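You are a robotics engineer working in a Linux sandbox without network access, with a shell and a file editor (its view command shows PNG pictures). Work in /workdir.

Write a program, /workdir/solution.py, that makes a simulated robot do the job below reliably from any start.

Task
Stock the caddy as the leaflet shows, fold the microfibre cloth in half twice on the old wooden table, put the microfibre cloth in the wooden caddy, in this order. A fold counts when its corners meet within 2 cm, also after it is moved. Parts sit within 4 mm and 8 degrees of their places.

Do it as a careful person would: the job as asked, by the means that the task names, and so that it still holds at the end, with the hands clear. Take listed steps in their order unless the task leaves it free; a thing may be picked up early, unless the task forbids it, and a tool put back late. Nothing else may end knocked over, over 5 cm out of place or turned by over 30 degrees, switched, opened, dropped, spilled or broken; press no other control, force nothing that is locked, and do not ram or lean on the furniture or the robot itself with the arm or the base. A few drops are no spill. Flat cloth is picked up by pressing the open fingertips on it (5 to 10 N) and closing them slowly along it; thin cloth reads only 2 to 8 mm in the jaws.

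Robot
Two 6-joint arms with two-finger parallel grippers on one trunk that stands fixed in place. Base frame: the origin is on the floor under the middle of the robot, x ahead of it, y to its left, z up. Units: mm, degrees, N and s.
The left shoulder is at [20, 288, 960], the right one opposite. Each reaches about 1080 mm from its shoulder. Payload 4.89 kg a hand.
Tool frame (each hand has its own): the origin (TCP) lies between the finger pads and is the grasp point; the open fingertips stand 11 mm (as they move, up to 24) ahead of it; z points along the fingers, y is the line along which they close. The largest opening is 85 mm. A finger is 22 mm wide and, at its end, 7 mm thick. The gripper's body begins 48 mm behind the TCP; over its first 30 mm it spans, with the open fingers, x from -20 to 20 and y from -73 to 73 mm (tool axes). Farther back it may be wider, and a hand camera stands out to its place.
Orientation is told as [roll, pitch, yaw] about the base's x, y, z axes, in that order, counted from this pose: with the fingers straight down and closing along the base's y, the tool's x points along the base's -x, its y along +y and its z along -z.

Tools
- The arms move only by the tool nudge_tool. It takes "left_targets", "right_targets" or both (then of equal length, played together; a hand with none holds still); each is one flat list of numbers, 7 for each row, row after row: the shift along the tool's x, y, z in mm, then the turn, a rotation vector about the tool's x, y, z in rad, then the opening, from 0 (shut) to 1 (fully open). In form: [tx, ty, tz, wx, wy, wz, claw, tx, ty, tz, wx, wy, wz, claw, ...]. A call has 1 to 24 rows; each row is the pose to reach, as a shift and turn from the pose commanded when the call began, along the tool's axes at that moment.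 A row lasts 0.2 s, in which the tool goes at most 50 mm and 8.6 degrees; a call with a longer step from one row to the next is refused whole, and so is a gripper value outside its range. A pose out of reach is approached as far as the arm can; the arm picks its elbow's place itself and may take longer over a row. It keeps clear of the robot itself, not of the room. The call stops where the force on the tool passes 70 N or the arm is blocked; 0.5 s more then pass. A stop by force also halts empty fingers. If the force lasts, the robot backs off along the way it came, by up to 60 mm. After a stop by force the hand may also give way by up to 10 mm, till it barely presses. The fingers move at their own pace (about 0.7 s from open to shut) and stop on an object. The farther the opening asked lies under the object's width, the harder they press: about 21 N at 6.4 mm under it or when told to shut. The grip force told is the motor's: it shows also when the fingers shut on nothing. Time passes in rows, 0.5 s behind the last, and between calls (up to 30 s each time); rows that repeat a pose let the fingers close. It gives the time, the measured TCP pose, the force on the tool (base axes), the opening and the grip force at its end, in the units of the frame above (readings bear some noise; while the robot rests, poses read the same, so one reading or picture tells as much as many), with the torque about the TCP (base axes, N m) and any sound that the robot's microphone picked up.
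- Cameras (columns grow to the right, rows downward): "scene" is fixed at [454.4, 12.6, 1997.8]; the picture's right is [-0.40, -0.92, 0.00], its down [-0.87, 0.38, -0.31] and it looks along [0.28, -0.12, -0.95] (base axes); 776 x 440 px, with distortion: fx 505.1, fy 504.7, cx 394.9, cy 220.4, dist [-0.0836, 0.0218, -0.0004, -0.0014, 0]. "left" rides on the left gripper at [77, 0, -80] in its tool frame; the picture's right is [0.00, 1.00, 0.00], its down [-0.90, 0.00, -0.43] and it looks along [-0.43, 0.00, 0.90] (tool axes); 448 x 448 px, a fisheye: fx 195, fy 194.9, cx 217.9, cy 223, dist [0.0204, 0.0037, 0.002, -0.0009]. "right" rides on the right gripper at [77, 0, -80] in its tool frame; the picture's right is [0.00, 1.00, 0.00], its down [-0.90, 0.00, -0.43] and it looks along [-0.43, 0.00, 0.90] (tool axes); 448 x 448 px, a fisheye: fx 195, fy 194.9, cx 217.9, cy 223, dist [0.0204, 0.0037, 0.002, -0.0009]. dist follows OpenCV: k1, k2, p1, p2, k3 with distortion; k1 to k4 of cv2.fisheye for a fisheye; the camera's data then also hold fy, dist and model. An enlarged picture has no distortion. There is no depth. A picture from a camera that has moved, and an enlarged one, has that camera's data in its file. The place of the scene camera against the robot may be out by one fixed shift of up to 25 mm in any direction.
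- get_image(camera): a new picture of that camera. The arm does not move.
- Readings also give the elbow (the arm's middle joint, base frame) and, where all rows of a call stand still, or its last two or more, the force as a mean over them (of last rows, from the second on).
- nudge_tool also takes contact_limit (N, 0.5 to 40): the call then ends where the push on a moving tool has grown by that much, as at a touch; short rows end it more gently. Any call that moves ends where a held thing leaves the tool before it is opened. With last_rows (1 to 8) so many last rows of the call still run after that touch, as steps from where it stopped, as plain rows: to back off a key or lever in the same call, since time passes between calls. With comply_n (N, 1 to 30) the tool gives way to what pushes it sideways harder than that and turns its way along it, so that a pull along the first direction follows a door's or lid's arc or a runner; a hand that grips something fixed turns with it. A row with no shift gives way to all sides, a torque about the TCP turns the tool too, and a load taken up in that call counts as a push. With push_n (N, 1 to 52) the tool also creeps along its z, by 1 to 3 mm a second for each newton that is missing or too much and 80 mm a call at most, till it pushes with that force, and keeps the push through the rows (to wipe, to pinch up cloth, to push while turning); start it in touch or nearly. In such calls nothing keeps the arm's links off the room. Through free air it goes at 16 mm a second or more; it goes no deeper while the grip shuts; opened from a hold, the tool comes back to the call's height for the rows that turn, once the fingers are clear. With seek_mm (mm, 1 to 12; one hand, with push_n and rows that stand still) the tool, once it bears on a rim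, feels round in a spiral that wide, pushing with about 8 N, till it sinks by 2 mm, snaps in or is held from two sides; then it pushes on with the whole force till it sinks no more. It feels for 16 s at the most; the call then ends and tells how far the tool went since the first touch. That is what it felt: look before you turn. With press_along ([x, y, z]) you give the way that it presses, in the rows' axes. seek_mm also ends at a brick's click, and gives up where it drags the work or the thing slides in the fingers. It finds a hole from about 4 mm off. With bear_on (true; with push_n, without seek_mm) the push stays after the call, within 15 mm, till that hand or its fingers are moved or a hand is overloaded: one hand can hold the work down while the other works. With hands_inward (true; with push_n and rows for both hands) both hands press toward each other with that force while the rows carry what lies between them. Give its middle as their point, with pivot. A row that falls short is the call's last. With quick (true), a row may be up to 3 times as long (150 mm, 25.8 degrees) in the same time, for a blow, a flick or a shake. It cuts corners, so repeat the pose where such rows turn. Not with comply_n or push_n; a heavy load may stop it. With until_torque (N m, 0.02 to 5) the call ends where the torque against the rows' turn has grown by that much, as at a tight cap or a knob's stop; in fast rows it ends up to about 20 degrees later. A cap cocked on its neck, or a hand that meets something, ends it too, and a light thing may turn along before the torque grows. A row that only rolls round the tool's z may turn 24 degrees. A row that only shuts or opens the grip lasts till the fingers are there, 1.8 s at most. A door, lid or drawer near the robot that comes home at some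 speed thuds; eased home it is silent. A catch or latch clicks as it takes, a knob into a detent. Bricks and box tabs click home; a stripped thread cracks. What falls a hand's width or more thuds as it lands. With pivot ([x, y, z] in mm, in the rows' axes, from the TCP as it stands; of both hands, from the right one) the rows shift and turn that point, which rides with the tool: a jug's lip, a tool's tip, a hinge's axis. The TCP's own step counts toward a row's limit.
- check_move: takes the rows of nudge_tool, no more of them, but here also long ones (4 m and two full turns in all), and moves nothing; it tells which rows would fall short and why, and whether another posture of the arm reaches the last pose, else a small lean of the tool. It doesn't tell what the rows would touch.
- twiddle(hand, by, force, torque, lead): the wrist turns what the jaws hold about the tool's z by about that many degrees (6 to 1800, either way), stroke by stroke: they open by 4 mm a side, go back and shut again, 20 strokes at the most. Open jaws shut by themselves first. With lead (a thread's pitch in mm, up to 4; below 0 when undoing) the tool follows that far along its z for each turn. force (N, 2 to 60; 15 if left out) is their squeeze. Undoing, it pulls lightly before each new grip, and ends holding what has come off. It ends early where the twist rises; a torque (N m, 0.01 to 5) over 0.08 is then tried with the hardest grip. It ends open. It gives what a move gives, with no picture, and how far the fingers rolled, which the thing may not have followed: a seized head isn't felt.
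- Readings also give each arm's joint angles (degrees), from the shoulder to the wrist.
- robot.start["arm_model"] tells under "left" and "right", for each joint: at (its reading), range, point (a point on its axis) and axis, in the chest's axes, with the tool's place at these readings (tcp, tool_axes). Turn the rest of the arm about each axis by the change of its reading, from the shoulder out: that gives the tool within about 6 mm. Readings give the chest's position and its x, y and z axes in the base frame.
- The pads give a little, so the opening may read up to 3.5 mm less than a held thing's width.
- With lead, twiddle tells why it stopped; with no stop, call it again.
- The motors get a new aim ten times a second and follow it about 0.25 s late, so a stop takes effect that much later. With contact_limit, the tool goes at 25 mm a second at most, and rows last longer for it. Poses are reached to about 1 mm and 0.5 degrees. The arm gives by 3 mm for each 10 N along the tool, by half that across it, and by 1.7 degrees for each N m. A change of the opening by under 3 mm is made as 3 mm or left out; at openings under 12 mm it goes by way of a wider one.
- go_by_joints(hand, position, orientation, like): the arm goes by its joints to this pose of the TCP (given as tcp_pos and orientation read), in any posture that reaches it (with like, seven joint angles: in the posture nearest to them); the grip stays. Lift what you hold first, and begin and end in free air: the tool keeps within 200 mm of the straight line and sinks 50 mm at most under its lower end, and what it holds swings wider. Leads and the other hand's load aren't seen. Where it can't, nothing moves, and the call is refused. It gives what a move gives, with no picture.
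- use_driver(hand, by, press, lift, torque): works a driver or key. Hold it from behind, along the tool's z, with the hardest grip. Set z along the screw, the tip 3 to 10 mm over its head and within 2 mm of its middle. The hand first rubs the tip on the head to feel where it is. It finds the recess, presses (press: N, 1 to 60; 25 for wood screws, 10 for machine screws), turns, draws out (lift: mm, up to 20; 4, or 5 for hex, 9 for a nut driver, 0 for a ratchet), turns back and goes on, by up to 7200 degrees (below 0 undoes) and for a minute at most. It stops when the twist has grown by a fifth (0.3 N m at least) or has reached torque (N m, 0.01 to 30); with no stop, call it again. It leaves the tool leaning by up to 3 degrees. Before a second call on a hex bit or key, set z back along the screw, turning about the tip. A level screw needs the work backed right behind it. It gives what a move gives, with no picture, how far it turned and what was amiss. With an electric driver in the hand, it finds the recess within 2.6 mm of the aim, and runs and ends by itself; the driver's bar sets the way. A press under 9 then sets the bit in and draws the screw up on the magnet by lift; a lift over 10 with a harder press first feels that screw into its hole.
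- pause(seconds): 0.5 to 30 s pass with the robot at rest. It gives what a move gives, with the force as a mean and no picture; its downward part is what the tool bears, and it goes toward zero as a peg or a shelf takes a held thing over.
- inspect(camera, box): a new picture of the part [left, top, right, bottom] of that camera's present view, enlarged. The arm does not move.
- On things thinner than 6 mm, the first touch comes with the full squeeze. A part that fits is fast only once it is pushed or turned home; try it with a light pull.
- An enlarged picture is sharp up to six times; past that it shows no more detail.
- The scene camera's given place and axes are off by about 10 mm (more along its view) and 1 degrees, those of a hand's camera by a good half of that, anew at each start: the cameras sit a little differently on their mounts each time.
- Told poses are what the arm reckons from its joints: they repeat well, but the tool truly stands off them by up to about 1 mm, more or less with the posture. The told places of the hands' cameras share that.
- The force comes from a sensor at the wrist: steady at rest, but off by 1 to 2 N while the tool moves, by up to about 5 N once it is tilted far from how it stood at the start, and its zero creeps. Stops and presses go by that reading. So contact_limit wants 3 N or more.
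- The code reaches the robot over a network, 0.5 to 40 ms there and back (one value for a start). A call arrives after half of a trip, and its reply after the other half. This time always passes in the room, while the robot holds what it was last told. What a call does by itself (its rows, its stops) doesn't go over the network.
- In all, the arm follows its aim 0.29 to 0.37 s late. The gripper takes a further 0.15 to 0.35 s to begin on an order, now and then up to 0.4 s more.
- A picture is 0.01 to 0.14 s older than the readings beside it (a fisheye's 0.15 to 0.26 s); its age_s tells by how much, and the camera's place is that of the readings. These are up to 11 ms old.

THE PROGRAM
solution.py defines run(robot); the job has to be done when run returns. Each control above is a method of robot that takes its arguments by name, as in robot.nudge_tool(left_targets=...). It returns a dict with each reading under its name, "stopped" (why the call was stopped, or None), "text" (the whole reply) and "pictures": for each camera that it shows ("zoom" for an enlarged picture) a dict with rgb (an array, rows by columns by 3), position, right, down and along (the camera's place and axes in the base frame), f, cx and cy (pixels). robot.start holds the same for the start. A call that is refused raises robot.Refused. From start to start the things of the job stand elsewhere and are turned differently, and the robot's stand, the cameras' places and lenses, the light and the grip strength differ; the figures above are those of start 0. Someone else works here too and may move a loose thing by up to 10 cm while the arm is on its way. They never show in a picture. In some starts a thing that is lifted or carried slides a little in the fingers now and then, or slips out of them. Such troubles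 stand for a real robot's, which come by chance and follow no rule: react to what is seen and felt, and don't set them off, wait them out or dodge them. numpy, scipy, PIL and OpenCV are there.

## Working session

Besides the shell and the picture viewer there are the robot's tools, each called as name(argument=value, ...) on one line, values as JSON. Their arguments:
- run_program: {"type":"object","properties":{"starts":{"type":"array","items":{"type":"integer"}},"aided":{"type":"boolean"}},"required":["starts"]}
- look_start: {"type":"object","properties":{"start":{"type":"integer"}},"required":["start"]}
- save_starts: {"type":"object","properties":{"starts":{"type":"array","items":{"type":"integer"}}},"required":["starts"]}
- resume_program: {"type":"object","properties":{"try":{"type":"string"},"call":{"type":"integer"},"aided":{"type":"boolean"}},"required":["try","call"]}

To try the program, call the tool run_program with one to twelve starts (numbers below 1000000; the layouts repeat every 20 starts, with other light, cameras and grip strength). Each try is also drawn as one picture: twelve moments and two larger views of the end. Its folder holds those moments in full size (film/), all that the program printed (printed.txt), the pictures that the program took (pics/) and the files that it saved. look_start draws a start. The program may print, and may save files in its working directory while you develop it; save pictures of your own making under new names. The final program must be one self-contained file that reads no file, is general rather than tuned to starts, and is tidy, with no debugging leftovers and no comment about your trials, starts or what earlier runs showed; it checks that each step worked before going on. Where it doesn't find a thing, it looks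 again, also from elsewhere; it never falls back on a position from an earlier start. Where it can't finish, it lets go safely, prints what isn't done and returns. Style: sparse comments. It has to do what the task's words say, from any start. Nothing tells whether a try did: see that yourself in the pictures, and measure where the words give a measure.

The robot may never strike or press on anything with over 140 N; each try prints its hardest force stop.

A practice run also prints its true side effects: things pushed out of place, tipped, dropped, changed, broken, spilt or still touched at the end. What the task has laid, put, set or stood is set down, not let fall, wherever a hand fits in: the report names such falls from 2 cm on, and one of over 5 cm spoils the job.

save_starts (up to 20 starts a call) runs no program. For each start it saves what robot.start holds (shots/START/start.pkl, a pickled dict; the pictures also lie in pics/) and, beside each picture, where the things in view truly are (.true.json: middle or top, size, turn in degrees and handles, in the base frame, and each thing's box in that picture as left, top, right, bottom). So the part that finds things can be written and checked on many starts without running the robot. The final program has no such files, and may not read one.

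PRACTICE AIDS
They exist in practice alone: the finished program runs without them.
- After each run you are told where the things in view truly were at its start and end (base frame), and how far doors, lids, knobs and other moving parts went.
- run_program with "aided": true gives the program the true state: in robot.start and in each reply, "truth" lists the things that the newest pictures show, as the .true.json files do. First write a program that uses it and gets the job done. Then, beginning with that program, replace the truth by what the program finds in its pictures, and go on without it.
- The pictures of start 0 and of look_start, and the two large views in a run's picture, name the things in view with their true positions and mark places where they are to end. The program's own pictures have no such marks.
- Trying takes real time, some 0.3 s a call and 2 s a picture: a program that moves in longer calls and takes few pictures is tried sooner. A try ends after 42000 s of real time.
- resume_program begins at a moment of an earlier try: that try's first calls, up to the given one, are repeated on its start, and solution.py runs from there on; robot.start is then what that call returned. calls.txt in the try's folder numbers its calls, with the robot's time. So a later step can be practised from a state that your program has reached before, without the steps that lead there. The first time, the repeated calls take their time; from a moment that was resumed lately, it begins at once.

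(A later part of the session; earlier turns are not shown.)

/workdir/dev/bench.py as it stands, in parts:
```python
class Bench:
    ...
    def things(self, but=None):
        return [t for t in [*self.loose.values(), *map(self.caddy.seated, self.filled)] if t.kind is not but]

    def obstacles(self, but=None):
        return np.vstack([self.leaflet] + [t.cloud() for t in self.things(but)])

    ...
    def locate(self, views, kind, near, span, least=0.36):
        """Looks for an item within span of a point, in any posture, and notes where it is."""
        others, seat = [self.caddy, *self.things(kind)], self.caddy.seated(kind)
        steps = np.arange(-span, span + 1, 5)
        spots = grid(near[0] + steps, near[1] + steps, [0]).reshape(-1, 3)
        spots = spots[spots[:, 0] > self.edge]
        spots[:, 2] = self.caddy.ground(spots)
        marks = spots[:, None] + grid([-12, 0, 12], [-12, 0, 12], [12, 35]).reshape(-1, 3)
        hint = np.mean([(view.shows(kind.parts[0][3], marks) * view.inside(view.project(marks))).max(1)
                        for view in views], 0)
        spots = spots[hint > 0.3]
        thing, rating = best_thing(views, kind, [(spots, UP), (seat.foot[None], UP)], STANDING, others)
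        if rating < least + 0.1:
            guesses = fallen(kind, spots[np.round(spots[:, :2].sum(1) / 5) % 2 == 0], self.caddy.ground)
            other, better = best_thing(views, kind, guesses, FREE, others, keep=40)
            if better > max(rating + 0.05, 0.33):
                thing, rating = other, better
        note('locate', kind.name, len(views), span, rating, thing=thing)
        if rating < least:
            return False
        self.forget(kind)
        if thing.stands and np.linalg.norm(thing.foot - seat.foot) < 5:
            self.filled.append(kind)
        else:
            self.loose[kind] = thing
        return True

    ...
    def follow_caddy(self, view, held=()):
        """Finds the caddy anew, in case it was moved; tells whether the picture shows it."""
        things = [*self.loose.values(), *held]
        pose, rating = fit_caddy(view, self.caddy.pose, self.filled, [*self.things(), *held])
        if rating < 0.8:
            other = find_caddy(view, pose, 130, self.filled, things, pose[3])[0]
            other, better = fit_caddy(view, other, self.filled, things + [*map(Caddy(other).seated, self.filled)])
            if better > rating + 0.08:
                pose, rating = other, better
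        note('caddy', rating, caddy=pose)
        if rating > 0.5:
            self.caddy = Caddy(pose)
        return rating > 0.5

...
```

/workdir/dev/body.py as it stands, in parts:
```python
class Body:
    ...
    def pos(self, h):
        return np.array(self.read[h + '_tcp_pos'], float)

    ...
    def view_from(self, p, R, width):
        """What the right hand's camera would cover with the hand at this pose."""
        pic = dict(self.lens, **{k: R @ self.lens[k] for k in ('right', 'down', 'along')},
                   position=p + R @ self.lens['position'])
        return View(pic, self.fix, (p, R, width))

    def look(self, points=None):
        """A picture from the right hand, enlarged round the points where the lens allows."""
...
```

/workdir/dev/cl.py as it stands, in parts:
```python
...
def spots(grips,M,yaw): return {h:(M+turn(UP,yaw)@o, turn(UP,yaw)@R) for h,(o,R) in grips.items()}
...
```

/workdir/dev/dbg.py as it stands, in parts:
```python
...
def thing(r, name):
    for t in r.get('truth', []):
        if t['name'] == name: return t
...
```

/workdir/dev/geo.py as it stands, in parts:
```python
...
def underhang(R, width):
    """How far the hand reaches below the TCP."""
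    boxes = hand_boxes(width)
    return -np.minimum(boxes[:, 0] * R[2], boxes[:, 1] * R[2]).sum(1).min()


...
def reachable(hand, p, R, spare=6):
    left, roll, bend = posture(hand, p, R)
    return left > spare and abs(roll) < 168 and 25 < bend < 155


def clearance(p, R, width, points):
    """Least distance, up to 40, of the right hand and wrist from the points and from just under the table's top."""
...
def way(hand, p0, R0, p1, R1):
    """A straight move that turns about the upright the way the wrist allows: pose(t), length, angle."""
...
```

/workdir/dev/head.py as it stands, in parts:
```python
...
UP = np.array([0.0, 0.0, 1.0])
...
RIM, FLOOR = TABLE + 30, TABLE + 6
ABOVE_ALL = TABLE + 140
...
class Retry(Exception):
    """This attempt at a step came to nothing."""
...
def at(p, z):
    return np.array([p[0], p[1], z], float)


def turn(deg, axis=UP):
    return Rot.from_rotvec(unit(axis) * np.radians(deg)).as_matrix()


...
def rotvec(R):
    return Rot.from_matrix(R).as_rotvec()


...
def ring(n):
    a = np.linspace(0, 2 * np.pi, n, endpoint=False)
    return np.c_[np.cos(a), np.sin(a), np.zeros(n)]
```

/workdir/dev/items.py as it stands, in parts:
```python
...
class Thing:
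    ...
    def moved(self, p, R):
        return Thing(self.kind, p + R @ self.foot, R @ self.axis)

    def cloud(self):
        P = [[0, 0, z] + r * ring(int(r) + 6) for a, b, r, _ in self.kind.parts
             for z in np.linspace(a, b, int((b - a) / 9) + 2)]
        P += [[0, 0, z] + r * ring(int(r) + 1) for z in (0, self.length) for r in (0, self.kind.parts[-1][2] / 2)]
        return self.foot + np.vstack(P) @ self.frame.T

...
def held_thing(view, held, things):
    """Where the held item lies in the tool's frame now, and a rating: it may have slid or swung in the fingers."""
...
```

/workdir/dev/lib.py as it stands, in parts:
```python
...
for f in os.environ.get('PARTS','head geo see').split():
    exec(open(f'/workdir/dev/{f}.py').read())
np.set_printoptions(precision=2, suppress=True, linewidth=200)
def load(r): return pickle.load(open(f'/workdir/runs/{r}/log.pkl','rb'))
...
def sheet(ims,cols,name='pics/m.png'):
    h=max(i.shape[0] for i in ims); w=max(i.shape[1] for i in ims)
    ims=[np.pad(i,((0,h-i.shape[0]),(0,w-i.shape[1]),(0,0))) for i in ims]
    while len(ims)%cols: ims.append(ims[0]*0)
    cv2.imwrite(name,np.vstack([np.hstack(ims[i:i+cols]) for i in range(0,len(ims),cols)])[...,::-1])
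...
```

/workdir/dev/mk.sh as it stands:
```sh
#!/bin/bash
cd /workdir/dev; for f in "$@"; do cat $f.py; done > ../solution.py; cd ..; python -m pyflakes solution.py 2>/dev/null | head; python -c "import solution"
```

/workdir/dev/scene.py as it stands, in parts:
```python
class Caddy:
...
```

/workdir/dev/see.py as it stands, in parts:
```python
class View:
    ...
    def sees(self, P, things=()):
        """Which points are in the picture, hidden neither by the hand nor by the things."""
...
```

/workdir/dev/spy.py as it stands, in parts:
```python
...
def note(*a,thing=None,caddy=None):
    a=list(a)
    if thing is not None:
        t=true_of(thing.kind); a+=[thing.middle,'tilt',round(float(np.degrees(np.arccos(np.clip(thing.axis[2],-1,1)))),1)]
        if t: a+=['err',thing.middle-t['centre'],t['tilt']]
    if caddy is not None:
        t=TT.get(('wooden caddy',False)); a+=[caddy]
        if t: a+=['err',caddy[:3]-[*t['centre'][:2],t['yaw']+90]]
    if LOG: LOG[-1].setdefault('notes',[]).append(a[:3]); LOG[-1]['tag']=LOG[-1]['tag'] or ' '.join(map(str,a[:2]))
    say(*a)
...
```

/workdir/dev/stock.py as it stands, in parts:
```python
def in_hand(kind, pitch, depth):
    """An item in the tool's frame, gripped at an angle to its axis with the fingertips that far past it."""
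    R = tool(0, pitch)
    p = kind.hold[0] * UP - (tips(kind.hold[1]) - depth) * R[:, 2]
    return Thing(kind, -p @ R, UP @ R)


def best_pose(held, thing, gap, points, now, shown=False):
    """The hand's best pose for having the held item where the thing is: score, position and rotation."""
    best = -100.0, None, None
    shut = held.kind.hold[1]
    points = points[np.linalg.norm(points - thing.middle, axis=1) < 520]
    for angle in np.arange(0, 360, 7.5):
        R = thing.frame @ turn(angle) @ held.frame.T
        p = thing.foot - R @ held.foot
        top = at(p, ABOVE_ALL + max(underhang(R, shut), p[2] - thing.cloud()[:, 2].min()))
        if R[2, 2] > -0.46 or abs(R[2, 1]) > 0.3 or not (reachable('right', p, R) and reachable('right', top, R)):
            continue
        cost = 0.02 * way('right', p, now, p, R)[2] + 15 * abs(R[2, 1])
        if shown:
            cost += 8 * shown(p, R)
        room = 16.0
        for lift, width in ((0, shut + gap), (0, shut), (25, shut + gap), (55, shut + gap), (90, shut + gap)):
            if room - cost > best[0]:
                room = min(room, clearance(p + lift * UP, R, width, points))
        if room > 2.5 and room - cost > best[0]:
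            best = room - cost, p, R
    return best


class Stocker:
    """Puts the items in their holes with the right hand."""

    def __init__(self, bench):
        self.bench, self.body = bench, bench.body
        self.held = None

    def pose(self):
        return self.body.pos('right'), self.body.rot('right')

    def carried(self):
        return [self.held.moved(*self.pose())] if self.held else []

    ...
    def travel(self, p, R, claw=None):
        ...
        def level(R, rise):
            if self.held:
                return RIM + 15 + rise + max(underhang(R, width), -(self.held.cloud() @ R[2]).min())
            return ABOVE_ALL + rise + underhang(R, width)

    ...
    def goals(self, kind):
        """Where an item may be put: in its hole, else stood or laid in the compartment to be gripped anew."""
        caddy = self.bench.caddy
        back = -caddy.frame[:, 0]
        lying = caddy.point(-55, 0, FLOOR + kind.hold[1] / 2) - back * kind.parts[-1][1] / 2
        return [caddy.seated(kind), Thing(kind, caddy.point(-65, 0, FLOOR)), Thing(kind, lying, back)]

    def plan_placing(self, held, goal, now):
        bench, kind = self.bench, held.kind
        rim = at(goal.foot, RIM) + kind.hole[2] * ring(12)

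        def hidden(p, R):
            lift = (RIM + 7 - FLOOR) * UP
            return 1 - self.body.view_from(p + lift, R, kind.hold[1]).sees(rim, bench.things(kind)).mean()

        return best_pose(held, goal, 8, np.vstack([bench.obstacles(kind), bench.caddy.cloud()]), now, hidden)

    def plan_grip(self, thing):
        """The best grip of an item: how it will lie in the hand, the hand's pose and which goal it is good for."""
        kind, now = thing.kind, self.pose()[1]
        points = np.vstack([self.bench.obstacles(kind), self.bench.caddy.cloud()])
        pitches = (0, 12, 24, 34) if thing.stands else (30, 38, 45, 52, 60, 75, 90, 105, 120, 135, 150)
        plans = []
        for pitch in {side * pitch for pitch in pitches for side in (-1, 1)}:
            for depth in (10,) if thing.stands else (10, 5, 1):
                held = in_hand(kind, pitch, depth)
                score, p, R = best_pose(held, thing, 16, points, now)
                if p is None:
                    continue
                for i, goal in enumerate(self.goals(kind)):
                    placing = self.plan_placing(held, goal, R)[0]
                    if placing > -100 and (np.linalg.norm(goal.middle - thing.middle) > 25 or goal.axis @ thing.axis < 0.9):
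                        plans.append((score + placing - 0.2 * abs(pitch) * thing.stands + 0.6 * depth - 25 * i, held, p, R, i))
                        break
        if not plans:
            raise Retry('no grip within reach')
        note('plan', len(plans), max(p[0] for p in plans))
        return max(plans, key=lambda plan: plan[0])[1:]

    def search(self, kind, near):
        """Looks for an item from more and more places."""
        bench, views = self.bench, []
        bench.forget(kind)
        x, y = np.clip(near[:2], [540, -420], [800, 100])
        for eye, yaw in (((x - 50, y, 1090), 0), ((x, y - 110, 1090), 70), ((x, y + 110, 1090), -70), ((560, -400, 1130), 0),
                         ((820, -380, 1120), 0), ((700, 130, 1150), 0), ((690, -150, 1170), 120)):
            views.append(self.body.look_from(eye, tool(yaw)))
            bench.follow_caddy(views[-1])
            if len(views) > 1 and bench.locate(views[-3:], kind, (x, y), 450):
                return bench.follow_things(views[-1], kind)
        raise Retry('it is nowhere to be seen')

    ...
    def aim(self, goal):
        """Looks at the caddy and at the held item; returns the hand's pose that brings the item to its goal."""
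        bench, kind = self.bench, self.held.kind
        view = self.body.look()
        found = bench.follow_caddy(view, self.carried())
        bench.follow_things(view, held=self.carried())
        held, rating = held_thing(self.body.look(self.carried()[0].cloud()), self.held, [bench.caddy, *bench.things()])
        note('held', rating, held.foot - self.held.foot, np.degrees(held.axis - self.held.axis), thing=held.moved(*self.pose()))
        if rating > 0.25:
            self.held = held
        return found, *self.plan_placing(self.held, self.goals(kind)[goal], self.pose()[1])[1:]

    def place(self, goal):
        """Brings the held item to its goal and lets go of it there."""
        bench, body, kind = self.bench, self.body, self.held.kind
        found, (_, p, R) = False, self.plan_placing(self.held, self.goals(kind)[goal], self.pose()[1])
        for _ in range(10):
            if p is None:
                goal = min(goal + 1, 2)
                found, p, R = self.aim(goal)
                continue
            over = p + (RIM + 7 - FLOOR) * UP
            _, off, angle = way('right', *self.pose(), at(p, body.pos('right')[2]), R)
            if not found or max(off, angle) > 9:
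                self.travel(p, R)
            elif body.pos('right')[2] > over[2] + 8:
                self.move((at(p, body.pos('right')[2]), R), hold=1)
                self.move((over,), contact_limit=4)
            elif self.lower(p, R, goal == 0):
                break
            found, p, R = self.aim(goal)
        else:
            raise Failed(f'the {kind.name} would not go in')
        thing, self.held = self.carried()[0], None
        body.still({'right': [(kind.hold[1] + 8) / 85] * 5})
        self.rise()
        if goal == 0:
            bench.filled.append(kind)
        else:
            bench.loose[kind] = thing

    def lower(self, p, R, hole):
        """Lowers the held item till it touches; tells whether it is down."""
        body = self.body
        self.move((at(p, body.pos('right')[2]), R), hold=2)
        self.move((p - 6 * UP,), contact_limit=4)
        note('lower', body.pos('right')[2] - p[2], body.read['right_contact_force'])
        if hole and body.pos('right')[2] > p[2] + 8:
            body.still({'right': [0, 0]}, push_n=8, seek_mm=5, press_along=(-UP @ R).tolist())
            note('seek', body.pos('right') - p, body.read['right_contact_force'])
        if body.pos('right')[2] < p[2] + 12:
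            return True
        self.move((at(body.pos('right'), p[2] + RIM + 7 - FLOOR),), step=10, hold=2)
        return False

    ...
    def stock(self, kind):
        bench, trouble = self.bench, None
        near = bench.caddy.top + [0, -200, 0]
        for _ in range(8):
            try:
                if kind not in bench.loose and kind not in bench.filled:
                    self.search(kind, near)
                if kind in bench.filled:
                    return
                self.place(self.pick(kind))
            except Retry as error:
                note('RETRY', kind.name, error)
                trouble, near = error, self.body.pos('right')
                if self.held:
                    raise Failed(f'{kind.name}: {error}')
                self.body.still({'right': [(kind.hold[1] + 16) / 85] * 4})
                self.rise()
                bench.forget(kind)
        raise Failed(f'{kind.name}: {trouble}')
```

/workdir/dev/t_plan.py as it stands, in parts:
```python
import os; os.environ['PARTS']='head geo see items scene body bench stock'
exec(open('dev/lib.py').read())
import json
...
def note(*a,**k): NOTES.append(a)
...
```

```bash
cd /workdir && sed -i "s/append(a\[:3\])/append(list(map(str,a[:3])))/" dev/spy.py && cut -c1-150 runs/017_start0/notes.txt | head -120; ls runs/017_start19/pics | wc -l
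```

```text
 14    26 survey [ -0.    0.8 -12.4   2.   -0.8  -0.2] [ 730.5 -177.4   -0.4  780.3] 0.85 0.66 0.69
 14    26 locate screw jar 6 380 0.70 [ 574.  -337.5  780.5] tilt 0.00 err [-0.  -0.5  0.5] 0
 14    26 locate grease tub 6 380 0.83 [ 592.2 -418.3  776. ] tilt 0.00 err [ 1.2 -0.3  0. ] 0
 14    26 locate cleaner can 6 380 0.74 [ 662.8 -322.1  806. ] tilt 0.00 err [ 0.8 -0.1  0. ] 0
 14    26 locate oil bottle 6 380 0.68 [ 956.5 -359.   801. ] tilt 0.00 err [1.5 1.  0. ] 0
 14    26 locate torch 6 380 0.67 [ 817.8 -435.7  808.8] tilt 0.00 err [ 0.8  0.3 -0.2] 0
 14    26 locate brush 6 380 0.68 [ 726.9 -392.4  803.5] tilt 0.00 err [-0.1  0.6  0.5] 0
 14    26 ===== screw jar
 14    26 plan 7 28.80
 14    26 travel 25.00 [ 749.7  -59.3 1069.3] 0.00 [ 574.  -337.5  900.7]
 16    42 caddy 0.42 [ 730.5 -176.3   -0.2  780.3] err [ 0.5  1.7 -0.2]
 16    42 locate screw jar 1 15 0.71 [ 575.2 -335.9  780.5] tilt 0.00 err [1.2 1.1 0.5] 0
 16    42 plan 7 29.99
 19    48 caddy 0.51 [ 647.2 -176.1    0.1  780.3] err [-82.8   1.9   0.1]
 19    48 locate screw jar 1 15 0.61 [ 575.  -335.7  780.5] tilt 0.00 err [1.  1.3 0.5] 0
 22    54 grip 54.30 20.90 [-0.4, -0.1, 0.5]
 22    54 travel 22.60 [ 574.2 -335.8  966.8] 0.00 [ 766.9 -234.4  966.8]
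 24    60 caddy 0.85 [ 730.  -177.1   -0.4  780.3] err [ 0.   0.9 -0.4]
 25    60 held 0.63 [ 0.7  0.2 -1.2] [ 0.2 -0.3  0. ] [ 768.  -235.3  945.6] tilt 0.50 err [1.  0.7 0.6] 0
 25    60 travel 25.00 [ 768.1 -235.2  965.7] 0.00 [ 849.6 -235.7  845.6]
 27    64 caddy 0.87 [ 730.4 -177.4   -0.4  780.3] err [ 0.4  0.6 -0.4]
 28    64 held 0.63 [-0.1 -0.3  0. ] [-0.  0. -0.] [ 849.4 -236.   825.5] tilt 0.30 err [0.4 1.  0.5] 0
 31    66 caddy 0.88 [ 730.6 -177.6   -0.4  780.3] err [ 0.6  0.4 -0.4]
 32    66 held 0.68 [-0.2 -0.   0. ] [ 0. -0.  0.] [ 849.4 -236.   817.9] tilt 0.30 err [0.4 1.  0.9] 1
 34    70 lower 0.54 [0.0, -0.3, 0.6]
 36    73 ===== grease tub
 36    73 plan 7 26.99
 36    73 travel 25.00 [ 850.1 -236.3  913.6] 0.00 [ 592.2 -418.3  907.6]
 38    78 caddy 0.51 [ 653.3 -198.7   -0.3  780.3] err [-76.7 -20.7  -0.3]
 38    78 locate grease tub 1 15 0.89 [ 592.3 -416.7  776. ] tilt 0.00 err [1.3 1.3 0. ] 0
 38    78 plan 7 26.99
 41    86 caddy 0.29 [ 650.3 -196.8    0.3  780.3] err [-79.7 -18.8   0.3]
 41    86 locate grease tub 1 15 0.83 [ 592.  -416.9  776. ] tilt 0.00 err [1.  1.1 0. ] 0
 44    91 grip 47.10 20.70 [0.1, -0.3, 0.4]
 44    91 travel 22.60 [ 592.3 -416.7  965.3] 0.00 [ 775.9 -141.2  965.3]
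 47    98 caddy 0.99 [ 730.5 -177.4   -0.4  780.3] err [ 0.5  0.6 -0.4]
 48    98 held 0.92 [-0.2 -0.6 -0.9] [ 0.6 -0.2  0. ] [ 774.3 -141.4  941.2] tilt 0.40 err [1.3 0.6 0.2] 0
 48    98 travel 25.00 [ 774.2 -140.6  964.6] 0.00 [ 852.8 -119.2  844.4]
 50   102 caddy 0.97 [ 730.9 -177.4   -0.5  780.3] err [ 0.9  0.6 -0.5]
 51   102 held 0.88 [-0.2  0.3  0.3] [-0.6 -0.  -0. ] [ 854.4 -119.9  820.8] tilt 0.30 err [ 0.4  1.1 -0.2] 0
 53   106 lower -0.09 [0.2, 0.1, 1.3]
 55   110 ===== cleaner can
 55   110 plan 7 37.84
 55   110 travel 25.00 [ 852.2 -120.5  914.4] 0.00 [ 662.8 -322.1  909.3]
 57   114 caddy 0.94 [ 730.1 -177.    -0.4  780.3] err [ 0.1  1.  -0.4]
 57   114 locate cleaner can 1 15 0.72 [ 662.9 -320.6  806. ] tilt 0.00 err [0.9 1.4 0. ] 0
 57   114 plan 7 37.84
 60   118 caddy 0.93 [ 730.1 -177.2   -0.3  780.3] err [ 0.1  0.8 -0.3]
 60   118 locate cleaner can 1 15 0.73 [ 663.1 -320.8  806. ] tilt 0.00 err [1.1 1.2 0. ] 0
 63   124 grip 38.00 20.40 [-0.3, 0.3, -0.2]
 63   124 travel 24.20 [ 663.3 -320.8  923.8] 0.00 [ 806.2 -177.5  923.8]
 65   128 caddy 0.94 [ 730.4 -177.4   -0.4  780.3] err [ 0.4  0.6 -0.4]
 66   128 held 0.69 [-0.6  0.4  0.5] [-0.6 -0.6  0. ] [ 807.  -177.4  890. ] tilt 0.80 err [1.  0.6 0. ] 0
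 69   132 caddy 0.93 [ 730.5 -177.2   -0.4  780.3] err [ 0.5  0.8 -0.4]
 70   132 held 0.73 [ 2.6 -0.6 -0.4] [-1.7  0.2  0. ] [ 805.2 -179.   843.4] tilt 2.00 err [ 0.2 -0.  -0.6] 0
 72   136 lower 0.00 [0.5, 0.2, 0.4]
 74   139 ===== oil bottle
 74   139 plan 6 31.96
 74   139 travel 24.60 [ 805.1 -177.9  932. ] 0.00 [ 954.3 -360.7  933.3]
 76   143 caddy 0.89 [ 730.1 -177.4   -0.5  780.3] err [ 0.1  0.6 -0.5]
 76   143 locate oil bottle 1 15 0.73 [ 955.6 -359.   801. ] tilt 0.00 err [0.6 1.  0. ] 0
 76   143 plan 6 32.15
 79   148 caddy 0.94 [ 729.8 -177.    -0.5  780.3] err [-0.2  1.  -0.5]
 79   148 locate oil bottle 1 15 0.70 [ 955.4 -358.6  801. ] tilt 0.00 err [0.4 1.4 0. ] 0
 82   155 grip 30.00 21.20 [-0.1, -0.4, 0.1]
 82   155 travel 23.80 [ 952.6 -360.2  920.3] 0.00 [ 795.3 -255.2  920.3]
 84   159 caddy 0.91 [ 730.3 -177.4   -0.4  780.3] err [ 0.3  0.6 -0.4]
 85   159 held 0.74 [ 0.4 -0.4 -1.2] [-0.7  0.6  0.2] [ 798.4 -253.3  906.6] tilt 0.80 err [1.4 0.7 0.6] 0
 88   164 caddy 0.84 [ 730.4 -177.5   -0.4  780.3] err [ 0.4  0.5 -0.4]
 89   164 held 0.73 [0.4 0.  0.2] [-0.2 -0.1  0. ] [ 799.1 -254.6  838. ] tilt 0.40 err [1.1 0.4 1. ] 1
 91   168 lower 0.52 [0.2, -0.1, 0.4]
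 93   171 ===== torch
 93   171 plan 7 37.74
 93   171 travel 24.60 [ 796.  -254.9  933.5] 0.00 [ 817.8 -435.7  931.1]
 95   175 caddy 0.69 [ 729.7 -176.6   -0.5  780.3] err [-0.3  1.4 -0.5]
 95   175 locate torch 1 15 0.76 [ 818.7 -434.6  808.8] tilt 0.00 err [ 1.7  1.4 -0.2] 0
 95   175 plan 7 38.00
 98   180 caddy 0.81 [ 730.2 -176.6   -0.5  780.3] err [ 0.2  1.4 -0.5]
 98   180 locate torch 1 15 0.87 [ 818.8 -434.8  808.8] tilt 0.00 err [ 1.8  1.2 -0.2] 0
101   185 grip 30.40 20.40 [-0.1, -0.4, 0.3]
101   185 travel 23.40 [ 819.1 -435.2  987.2] 0.00 [ 868.3 -176.7  987.2]
103   190 caddy 0.86 [ 730.7 -177.4   -0.4  780.3] err [ 0.7  0.6 -0.4]
104   190 held 0.77 [0.9 0.8 0. ] [-0.6 -0.8  0. ] [ 867.2 -176.4  933.2] tilt 1.10 err [ 2.2  1.6 -0.8] 1
107   196 caddy 0.95 [ 730.7 -177.2   -0.4  780.3] err [ 0.7  0.8 -0.4]
108   196 held 0.82 [3.2 0.7 0.3] [-1.8 -0.1  0. ] [ 867.4 -178.   844.5] tilt 1.90 err [ 0.4  1.  -0.5] 1
110   199 lower 21.11 [0.4, -0.4, -1.6]
111   217 seek [-2.6 -5.6 -2.5] [2.3, 1.6, 5.8]
113   221 ===== brush
113   221 plan 7 35.08
113   221 travel 24.60 [ 864.5 -182.6  933.3] 0.00 [ 726.9 -392.4  932.3]
115   225 caddy 0.82 [ 730.3 -178.3   -0.9  780.3] err [-0.7  0.7  0.1]
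115   225 locate brush 1 15 0.72 [ 727.2 -391.9  803.5] tilt 0.00 err [0.2 1.1 0.5] 0
115   225 plan 7 35.29
118   230 caddy 0.85 [ 730.3 -178.    -1.   780.3] err [-0.7  1.   0. ]
118   230 locate brush 1 15 0.75 [ 727.5 -391.9  803.5] tilt 0.00 err [0.5 1.1 0.5] 0
121   237 grip 22.00 21.10 [0.2, 0.5, 0.6]
121   237 travel 22.80 [ 727.4 -391.4  900.1] -70.00 [ 800.7 -103.3  900.1]
124   243 caddy 0.85 [ 731.4 -179.    -0.9  780.3] err [0.4 0.  0.1]
125   243 held 0.81 [ 0.2  1.3 -0.4] [-0.7  0.   0. ] [ 802.2 -102.8  887.4] tilt 0.90 err [ 1.2 -0.8  0.4] 0
128   247 caddy 0.80 [ 731.5 -178.7   -1.   780.3] err [0.5 0.3 0. ]
129   247 held 0.74 [0.7 0.1 0.2] [-0.  -0.1  0. ] [ 801.1 -104.4  840.3] tilt 0.30 err [1.1 0.6 0.3] 1
131   252 lower -0.22 [0.1, -0.1, 0.9]
106
```

```bash
cd /workdir && grep -h "held\|lower\|seek" runs/017_start17/notes.txt | cut -c1-130; cat > dev/t_held.py <<'E'
import os; os.environ['PARTS']='head geo see items scene body bench stock'
exec(open('dev/lib.py').read())
L,T=load(sys.argv[1]); ims=[]
for e in L:
    if e['tag'].startswith('held'): 
        im=cv2.resize(e['pic']['rgb'],(400,400),interpolation=cv2.INTER_AREA); cv2.putText(im,f"{e['n']} f{e['pic']['f']:.0f}",(3,14),0,.5,(0,255,255),1); ims.append(im)
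sheet(ims[-8:],4)
E
python dev/t_held.py 017_start0
```

```text
 25    59 held 0.77 [-0.5 -0.3  0.2] [ 0.1 -0.  -0. ] [ 814.7 -159.1  923.7] tilt 0.20 err [-1.3 -0.1 -0.3] 0
 29    65 held 0.78 [0.4 0.1 0.2] [-0.2  0.1  0. ] [ 814.1 -160.4  816.6] tilt 0.50 err [-1.9 -0.4 -0.4] 1
 31    69 lower -0.54 [-0.2, -0.4, 0.5]
 44    95 held 0.88 [-0.6  0.1  0.7] [-0.4 -0.2  0. ] [815.3 -42.8 879.7] tilt 0.60 err [-0.7  0.2 -1.3] 0
 48   100 held 0.82 [ 0.1 -0.3  0.3] [-0.3 -0.2  0. ] [817.2 -44.4 813.1] tilt 0.80 err [-0.8  0.6 -0.9] 0
 50   103 lower -0.97 [-0.7, 0.5, 0.3]
 63   130 held 0.62 [-1.1  1.7  1.3] [ 2.1 -0.6 -1.3] [816.7 -86.8 910. ] tilt 2.60 err [-2.3 -0.8 -1. ] 0
 66   133 held 0.71 [-0.1 -0.8  0.3] [-0.   0.7  0. ] [ 770.8 -101.3  891.6] tilt 0.80 err [-2.2 -0.3 -0.4] 3
 70   137 held 0.68 [ 0.4  0.4 -0.5] [-0.  -0.7  0. ] [ 771.  -102.5  843.6] tilt 0.70 err [-2.  -1.5 -0.4] 2
 72   142 lower 0.21 [-1.0, -0.4, -1.9]
 85   168 held 0.68 [-0.4  1.1  0.7] [-1.3 -0.5  0. ] [ 763.2 -176.7  925.2] tilt 1.20 err [-0.8  1.3 -0.8] 0
 89   175 held 0.69 [ 0.2 -0.3  0.4] [-0.5  0.1  0. ] [ 762.4 -177.8  838. ] tilt 0.50 err [-0.6  1.2 -1. ] 1
 91   180 lower -1.14 [0.0, 0.4, 1.1]
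104   201 held 0.79 [-0.2  0.3  1.8] [-1.2  0.1  0. ] [ 832.2 -100.2  931. ] tilt 1.20 err [ 0.2  0.8 -2. ] 0
108   207 held 0.81 [ 4.   0.1 -0.3] [-1.6 -0.3  0.1] [ 830.2 -102.4  846.3] tilt 1.80 err [-1.8 -0.4 -1.7] 1
110   209 lower 22.00 [-0.5, -0.4, -0.3]
111   216    STOP stopped in row 2 (right hand): it sank and bears again, or is held from two sides; the commanded pose is now t [
111   216 seek [-1.4 -1.4 -1.2] [-0.9, 0.5, 0.6]
124   243 held 0.60 [-0.4 -1.1 -0.5] [-0.3  0.1  0. ] [762.2 -27.5 889.5] tilt 0.70 err [-1.8 -0.5  0.5] 0
128   247 held 0.61 [ 0.9  0.2 -0.8] [-0.   0.1  0. ] [762.1 -26.2 841.5] tilt 0.40 err [-1.9  0.8  1.5] 1
130   251 lower 1.34 [-1.3, 0.2, 1.7]
```

View /workdir/pics/m.png

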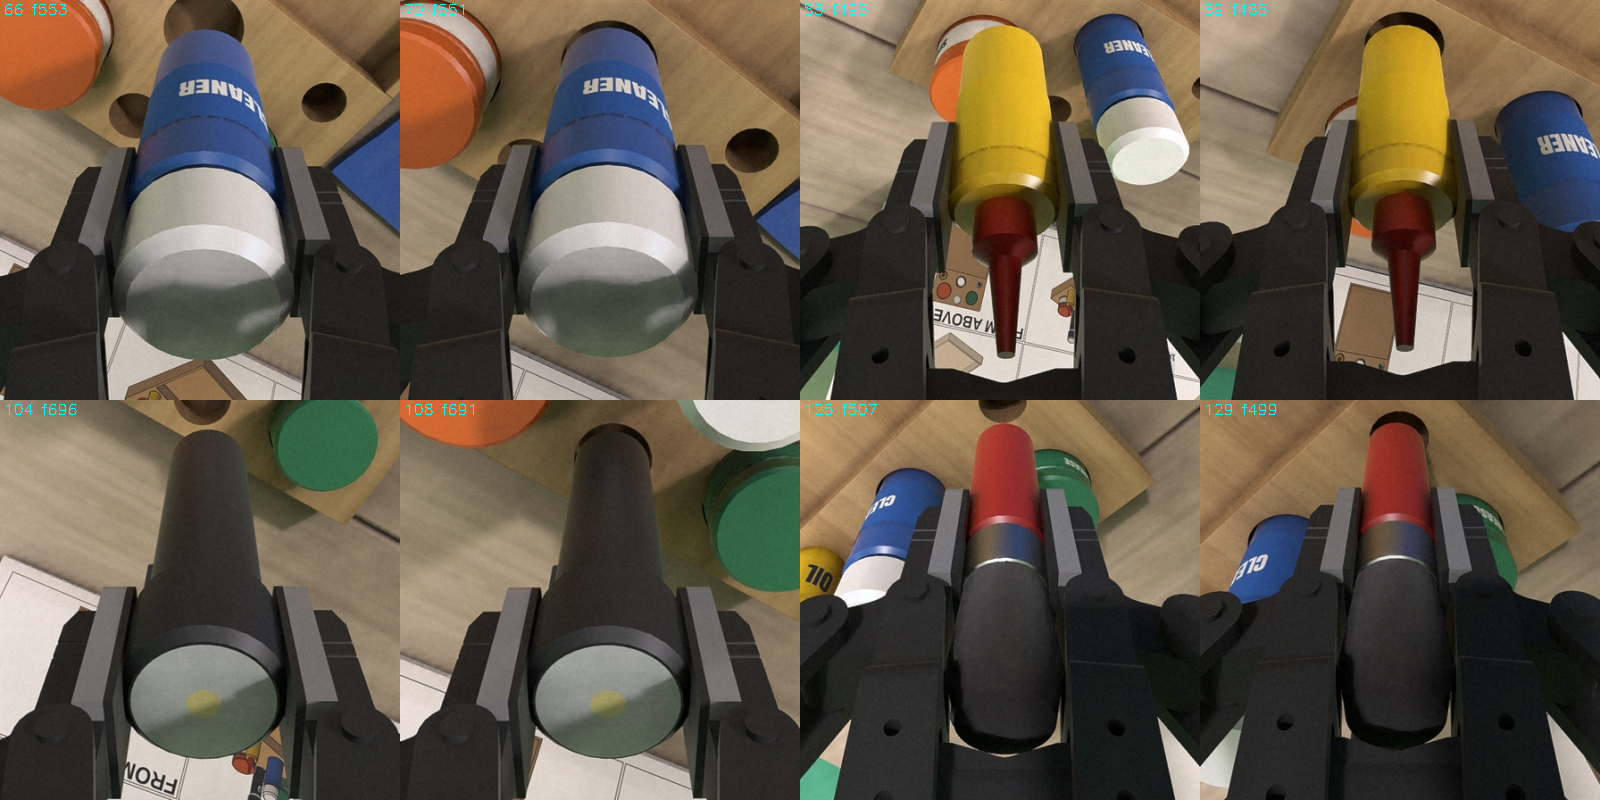

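```bash
cd /workdir && ls runs/017_start19/pics/*.png | tail -32 | head -8 | tr '\n' ' '; python - <<'E'
import cv2,glob,numpy as np
f=sorted(glob.glob('/workdir/runs/017_start19/pics/*.png'))
ims=[cv2.resize(cv2.imread(x),(448,448)) for x in f[-6:]]
cv2.imwrite('/workdir/pics/m.png',np.vstack([np.hstack(ims[:3]),np.hstack(ims[3:])]))
E
```

```text
runs/017_start19/pics/060_right.png runs/017_start19/pics/061_zoom.png runs/017_start19/pics/065_right.png runs/017_start19/pics/066_zoom.png runs/017_start19/pics/074_right.png runs/017_start19/pics/078_right.png runs/017_start19/pics/084_right.png runs/017_start19/pics/085_zoom.png 
```

View /workdir/pics/m.png

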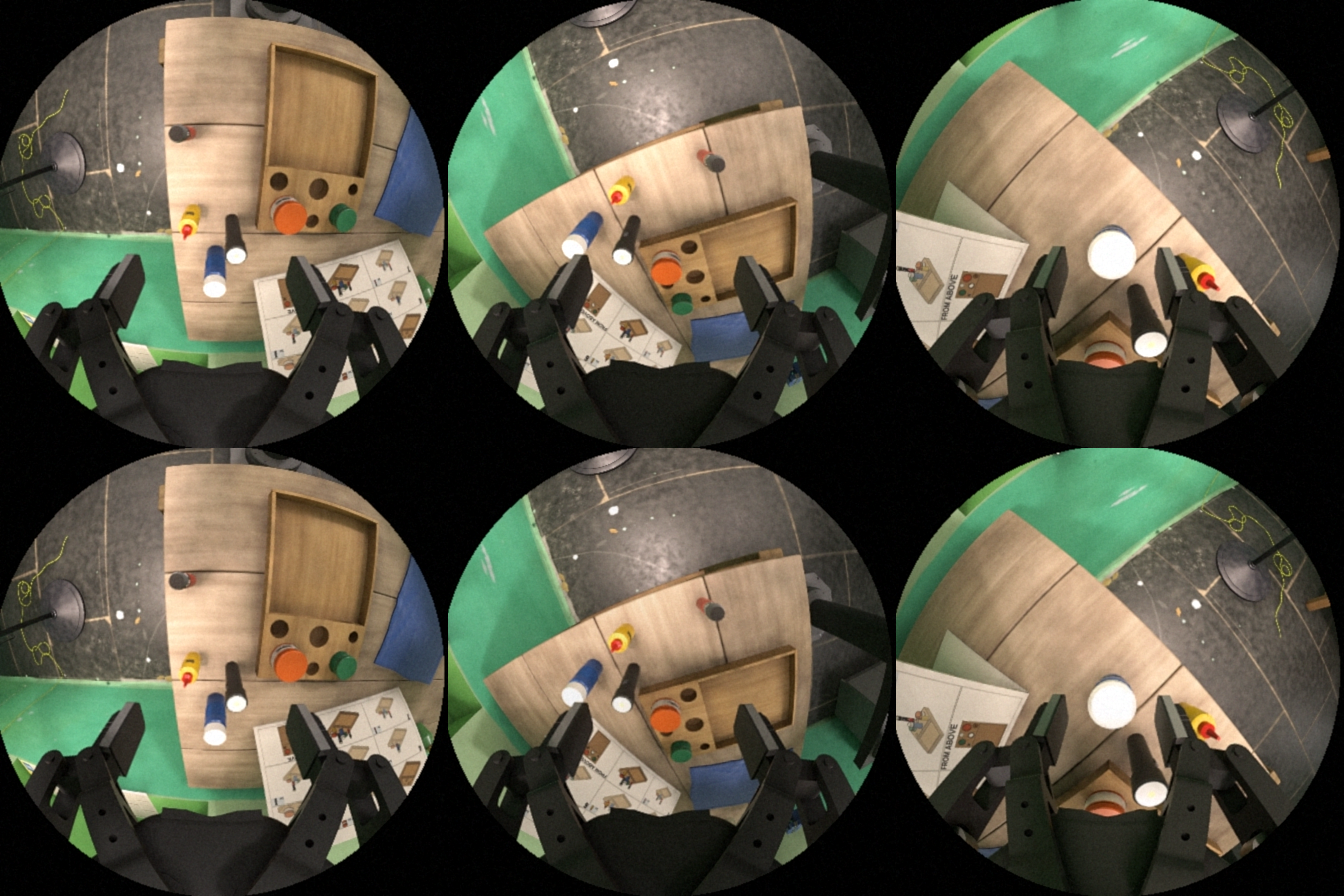

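```bash
cd /workdir && cat > dev/ed.py <<'E'
def sub(f,a,b):
    f='/workdir/dev/'+f+'.py'; s=open(f).read(); assert s.count(a)==1,(f,a,s.count(a)); open(f,'w').write(s.replace(a,b))
def between(f,a,b,new):
    f='/workdir/dev/'+f+'.py'; s=open(f).read(); i=s.index(a); j=s.index(b,i) if b else len(s); open(f,'w').write(s[:i]+new+s[j:])
E
python - <<'E'
exec(open('/workdir/dev/ed.py').read())
sub('bench',"spots = spots[hint > 0.3]","spots = spots[(hint > 0.3) | (np.linalg.norm((spots - near)[:, :2], axis=1) < 20)]")
sub('bench',"""            if better > rating + 0.08:
""","""            if better > max(rating + 0.12, 0.66):
""")
sub('bench',"""        if rating > 0.5:
            self.caddy = Caddy(pose)
        return rating > 0.5""","""        if rating > 0.6:
            self.caddy = Caddy(pose)
        return rating > 0.6""")
between('stock',"def best_pose","class Stocker",'''def best_pose(held, thing, gap, points, dislike):
    """The hand's best pose for having the held item where the thing is: score, position and rotation."""
    best = -100.0, None, None
    shut, lowest = held.kind.hold[1], thing.cloud()[:, 2].min()
    points = points[np.argsort(np.linalg.norm(points - thing.middle, axis=1))[:3000]]
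    for angle in np.arange(0, 360, 7.5):
        R = thing.frame @ turn(angle) @ held.frame.T
        p = thing.foot - R @ held.foot
        if R[2, 2] > -0.46 or abs(R[2, 1]) > 0.3:
            continue
        if not all(reachable('right', q, R) for q in (p, at(p, ABOVE_ALL + max(underhang(R, shut), p[2] - lowest)))):
            continue
        room, cost = 16.0, dislike(p, R) + 15 * abs(R[2, 1])
        for lift, width in ((0, shut + gap), (0, shut), (25, shut + gap), (55, shut + gap), (90, shut + gap)):
            if room - cost > best[0]:
                room = min(room, clearance(p + lift * UP, R, width, points))
        if room > 2.5 and room - cost > best[0]:
            best = room - cost, p, R
    return best


''')
between('stock',"        rim = at(goal.foot","    def search",'''        rim = at(goal.foot, RIM) + kind.hole[2] * ring(12)

        def dislike(p, R):
            seen = self.body.view_from(p + (RIM + 7 - FLOOR) * UP, R, kind.hold[1]).sees(rim, bench.things(kind))
            return 8 * (1 - seen.mean()) + 0.02 * way('right', p, now, p, R)[2]

        return best_pose(held, goal, 8, np.vstack([bench.obstacles(kind), bench.caddy.cloud()]), dislike)

    def plan_grip(self, thing):
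        """The best grip of an item: how it will lie in the hand, the hand's pose and which goal it is good for."""
        kind, now = thing.kind, self.pose()[1]
        points = np.vstack([self.bench.obstacles(kind), self.bench.caddy.cloud()])

        def dislike(p, R):
            again = sum(np.linalg.norm(rotvec(R.T @ other)) < 0.6 for other in self.failed)
            return 8 * again + 0.02 * way('right', p, now, p, R)[2]

        if thing.stands:
            grips = [(pitch, 10, max(0.35 * pitch, -0.2 * pitch)) for pitch in (0, -12, 12, -24, 24, -34, 34)]
        else:
            grips = [(side * pitch, depth, -0.6 * depth) for side in (-1, 1) for depth in (10, 5, 1)
                     for pitch in (30, 38, 45, 52, 60, 75, 90, 105, 120, 135, 150)]
        best = -np.inf, None
        for pitch, depth, cost in grips:
            held = in_hand(kind, pitch, depth)
            score, p, R = best_pose(held, thing, 16, points, dislike)
            for i, goal in enumerate(self.goals(kind)):
                further = np.linalg.norm(goal.middle - thing.middle) > 25 or goal.axis @ thing.axis < 0.9
                if p is not None and further and score - cost - 25 * i + 16 > best[0]:
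                    placing, q, _ = self.plan_placing(held, goal, R)
                    if q is not None and score - cost - 25 * i + placing > best[0]:
                        best = score - cost - 25 * i + placing, (held, p, R, i)
        note('plan', best[0], best[1] and (best[1][3], round(np.degrees(np.arccos(min(1, -best[1][2][2, 2]))))))
        if best[1] is None:
            raise Retry('no grip within reach')
        return best[1]

''')
sub('stock',"        self.held = None\n\n    def pose","        self.held, self.failed = None, []\n\n    def pose")
sub('stock',"""        bench, trouble = self.bench, None
""","""        bench, trouble, self.failed = self.bench, None, []
""")
sub('stock',"""                if self.held:
                    raise Failed""","""                self.failed.append(self.pose()[1])
                if self.held:
                    raise Failed""")
between('stock',"        held, rating = held_thing","        return found",'''        thing = self.carried()[0]
        if thing.foot[2] > RIM + 12:
            held, rating = held_thing(self.body.look(thing.cloud()), self.held, [bench.caddy, *bench.things()])
            note('held', rating, held.foot - self.held.foot, np.degrees(held.axis - self.held.axis), thing=held.moved(*self.pose()))
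            self.held = held if rating > 0.25 else self.held
''')
sub('stock',"at(body.pos('right'), p[2] + RIM + 7 - FLOOR),), step=10","at(body.pos('right'), p[2] + RIM + 30 - FLOOR),), step=10")
sub('stock',"over[2] + 8:","over[2] + 4:")
E
dev/mk.sh head geo see items scene body bench stock spy e11; python dev/t_plan.py 17 19
```

```text
17 scr p0 g0 s8 t25/23 z895 | gre p0 g0 s5 t25/24 z855 | cle p34 g0 s16 t13/4 z915 | oil p0 g0 s11 t25/23 z875 | tor p0 g0 s16 t25/23 z875 | bru p0 g0 s13 t25/23 z835 8
19 scr p0 g0 s8 t25/25 z815 | gre p12 g0 s3 t25/23 z875 | cle p24 g0 s16 t23/23 z915 | oil p0 g0 s10 t25/23 z895 | tor p12 g0 s15 t25/23 z875 | bru p0 g0 s13 t25/23 z835 8
```

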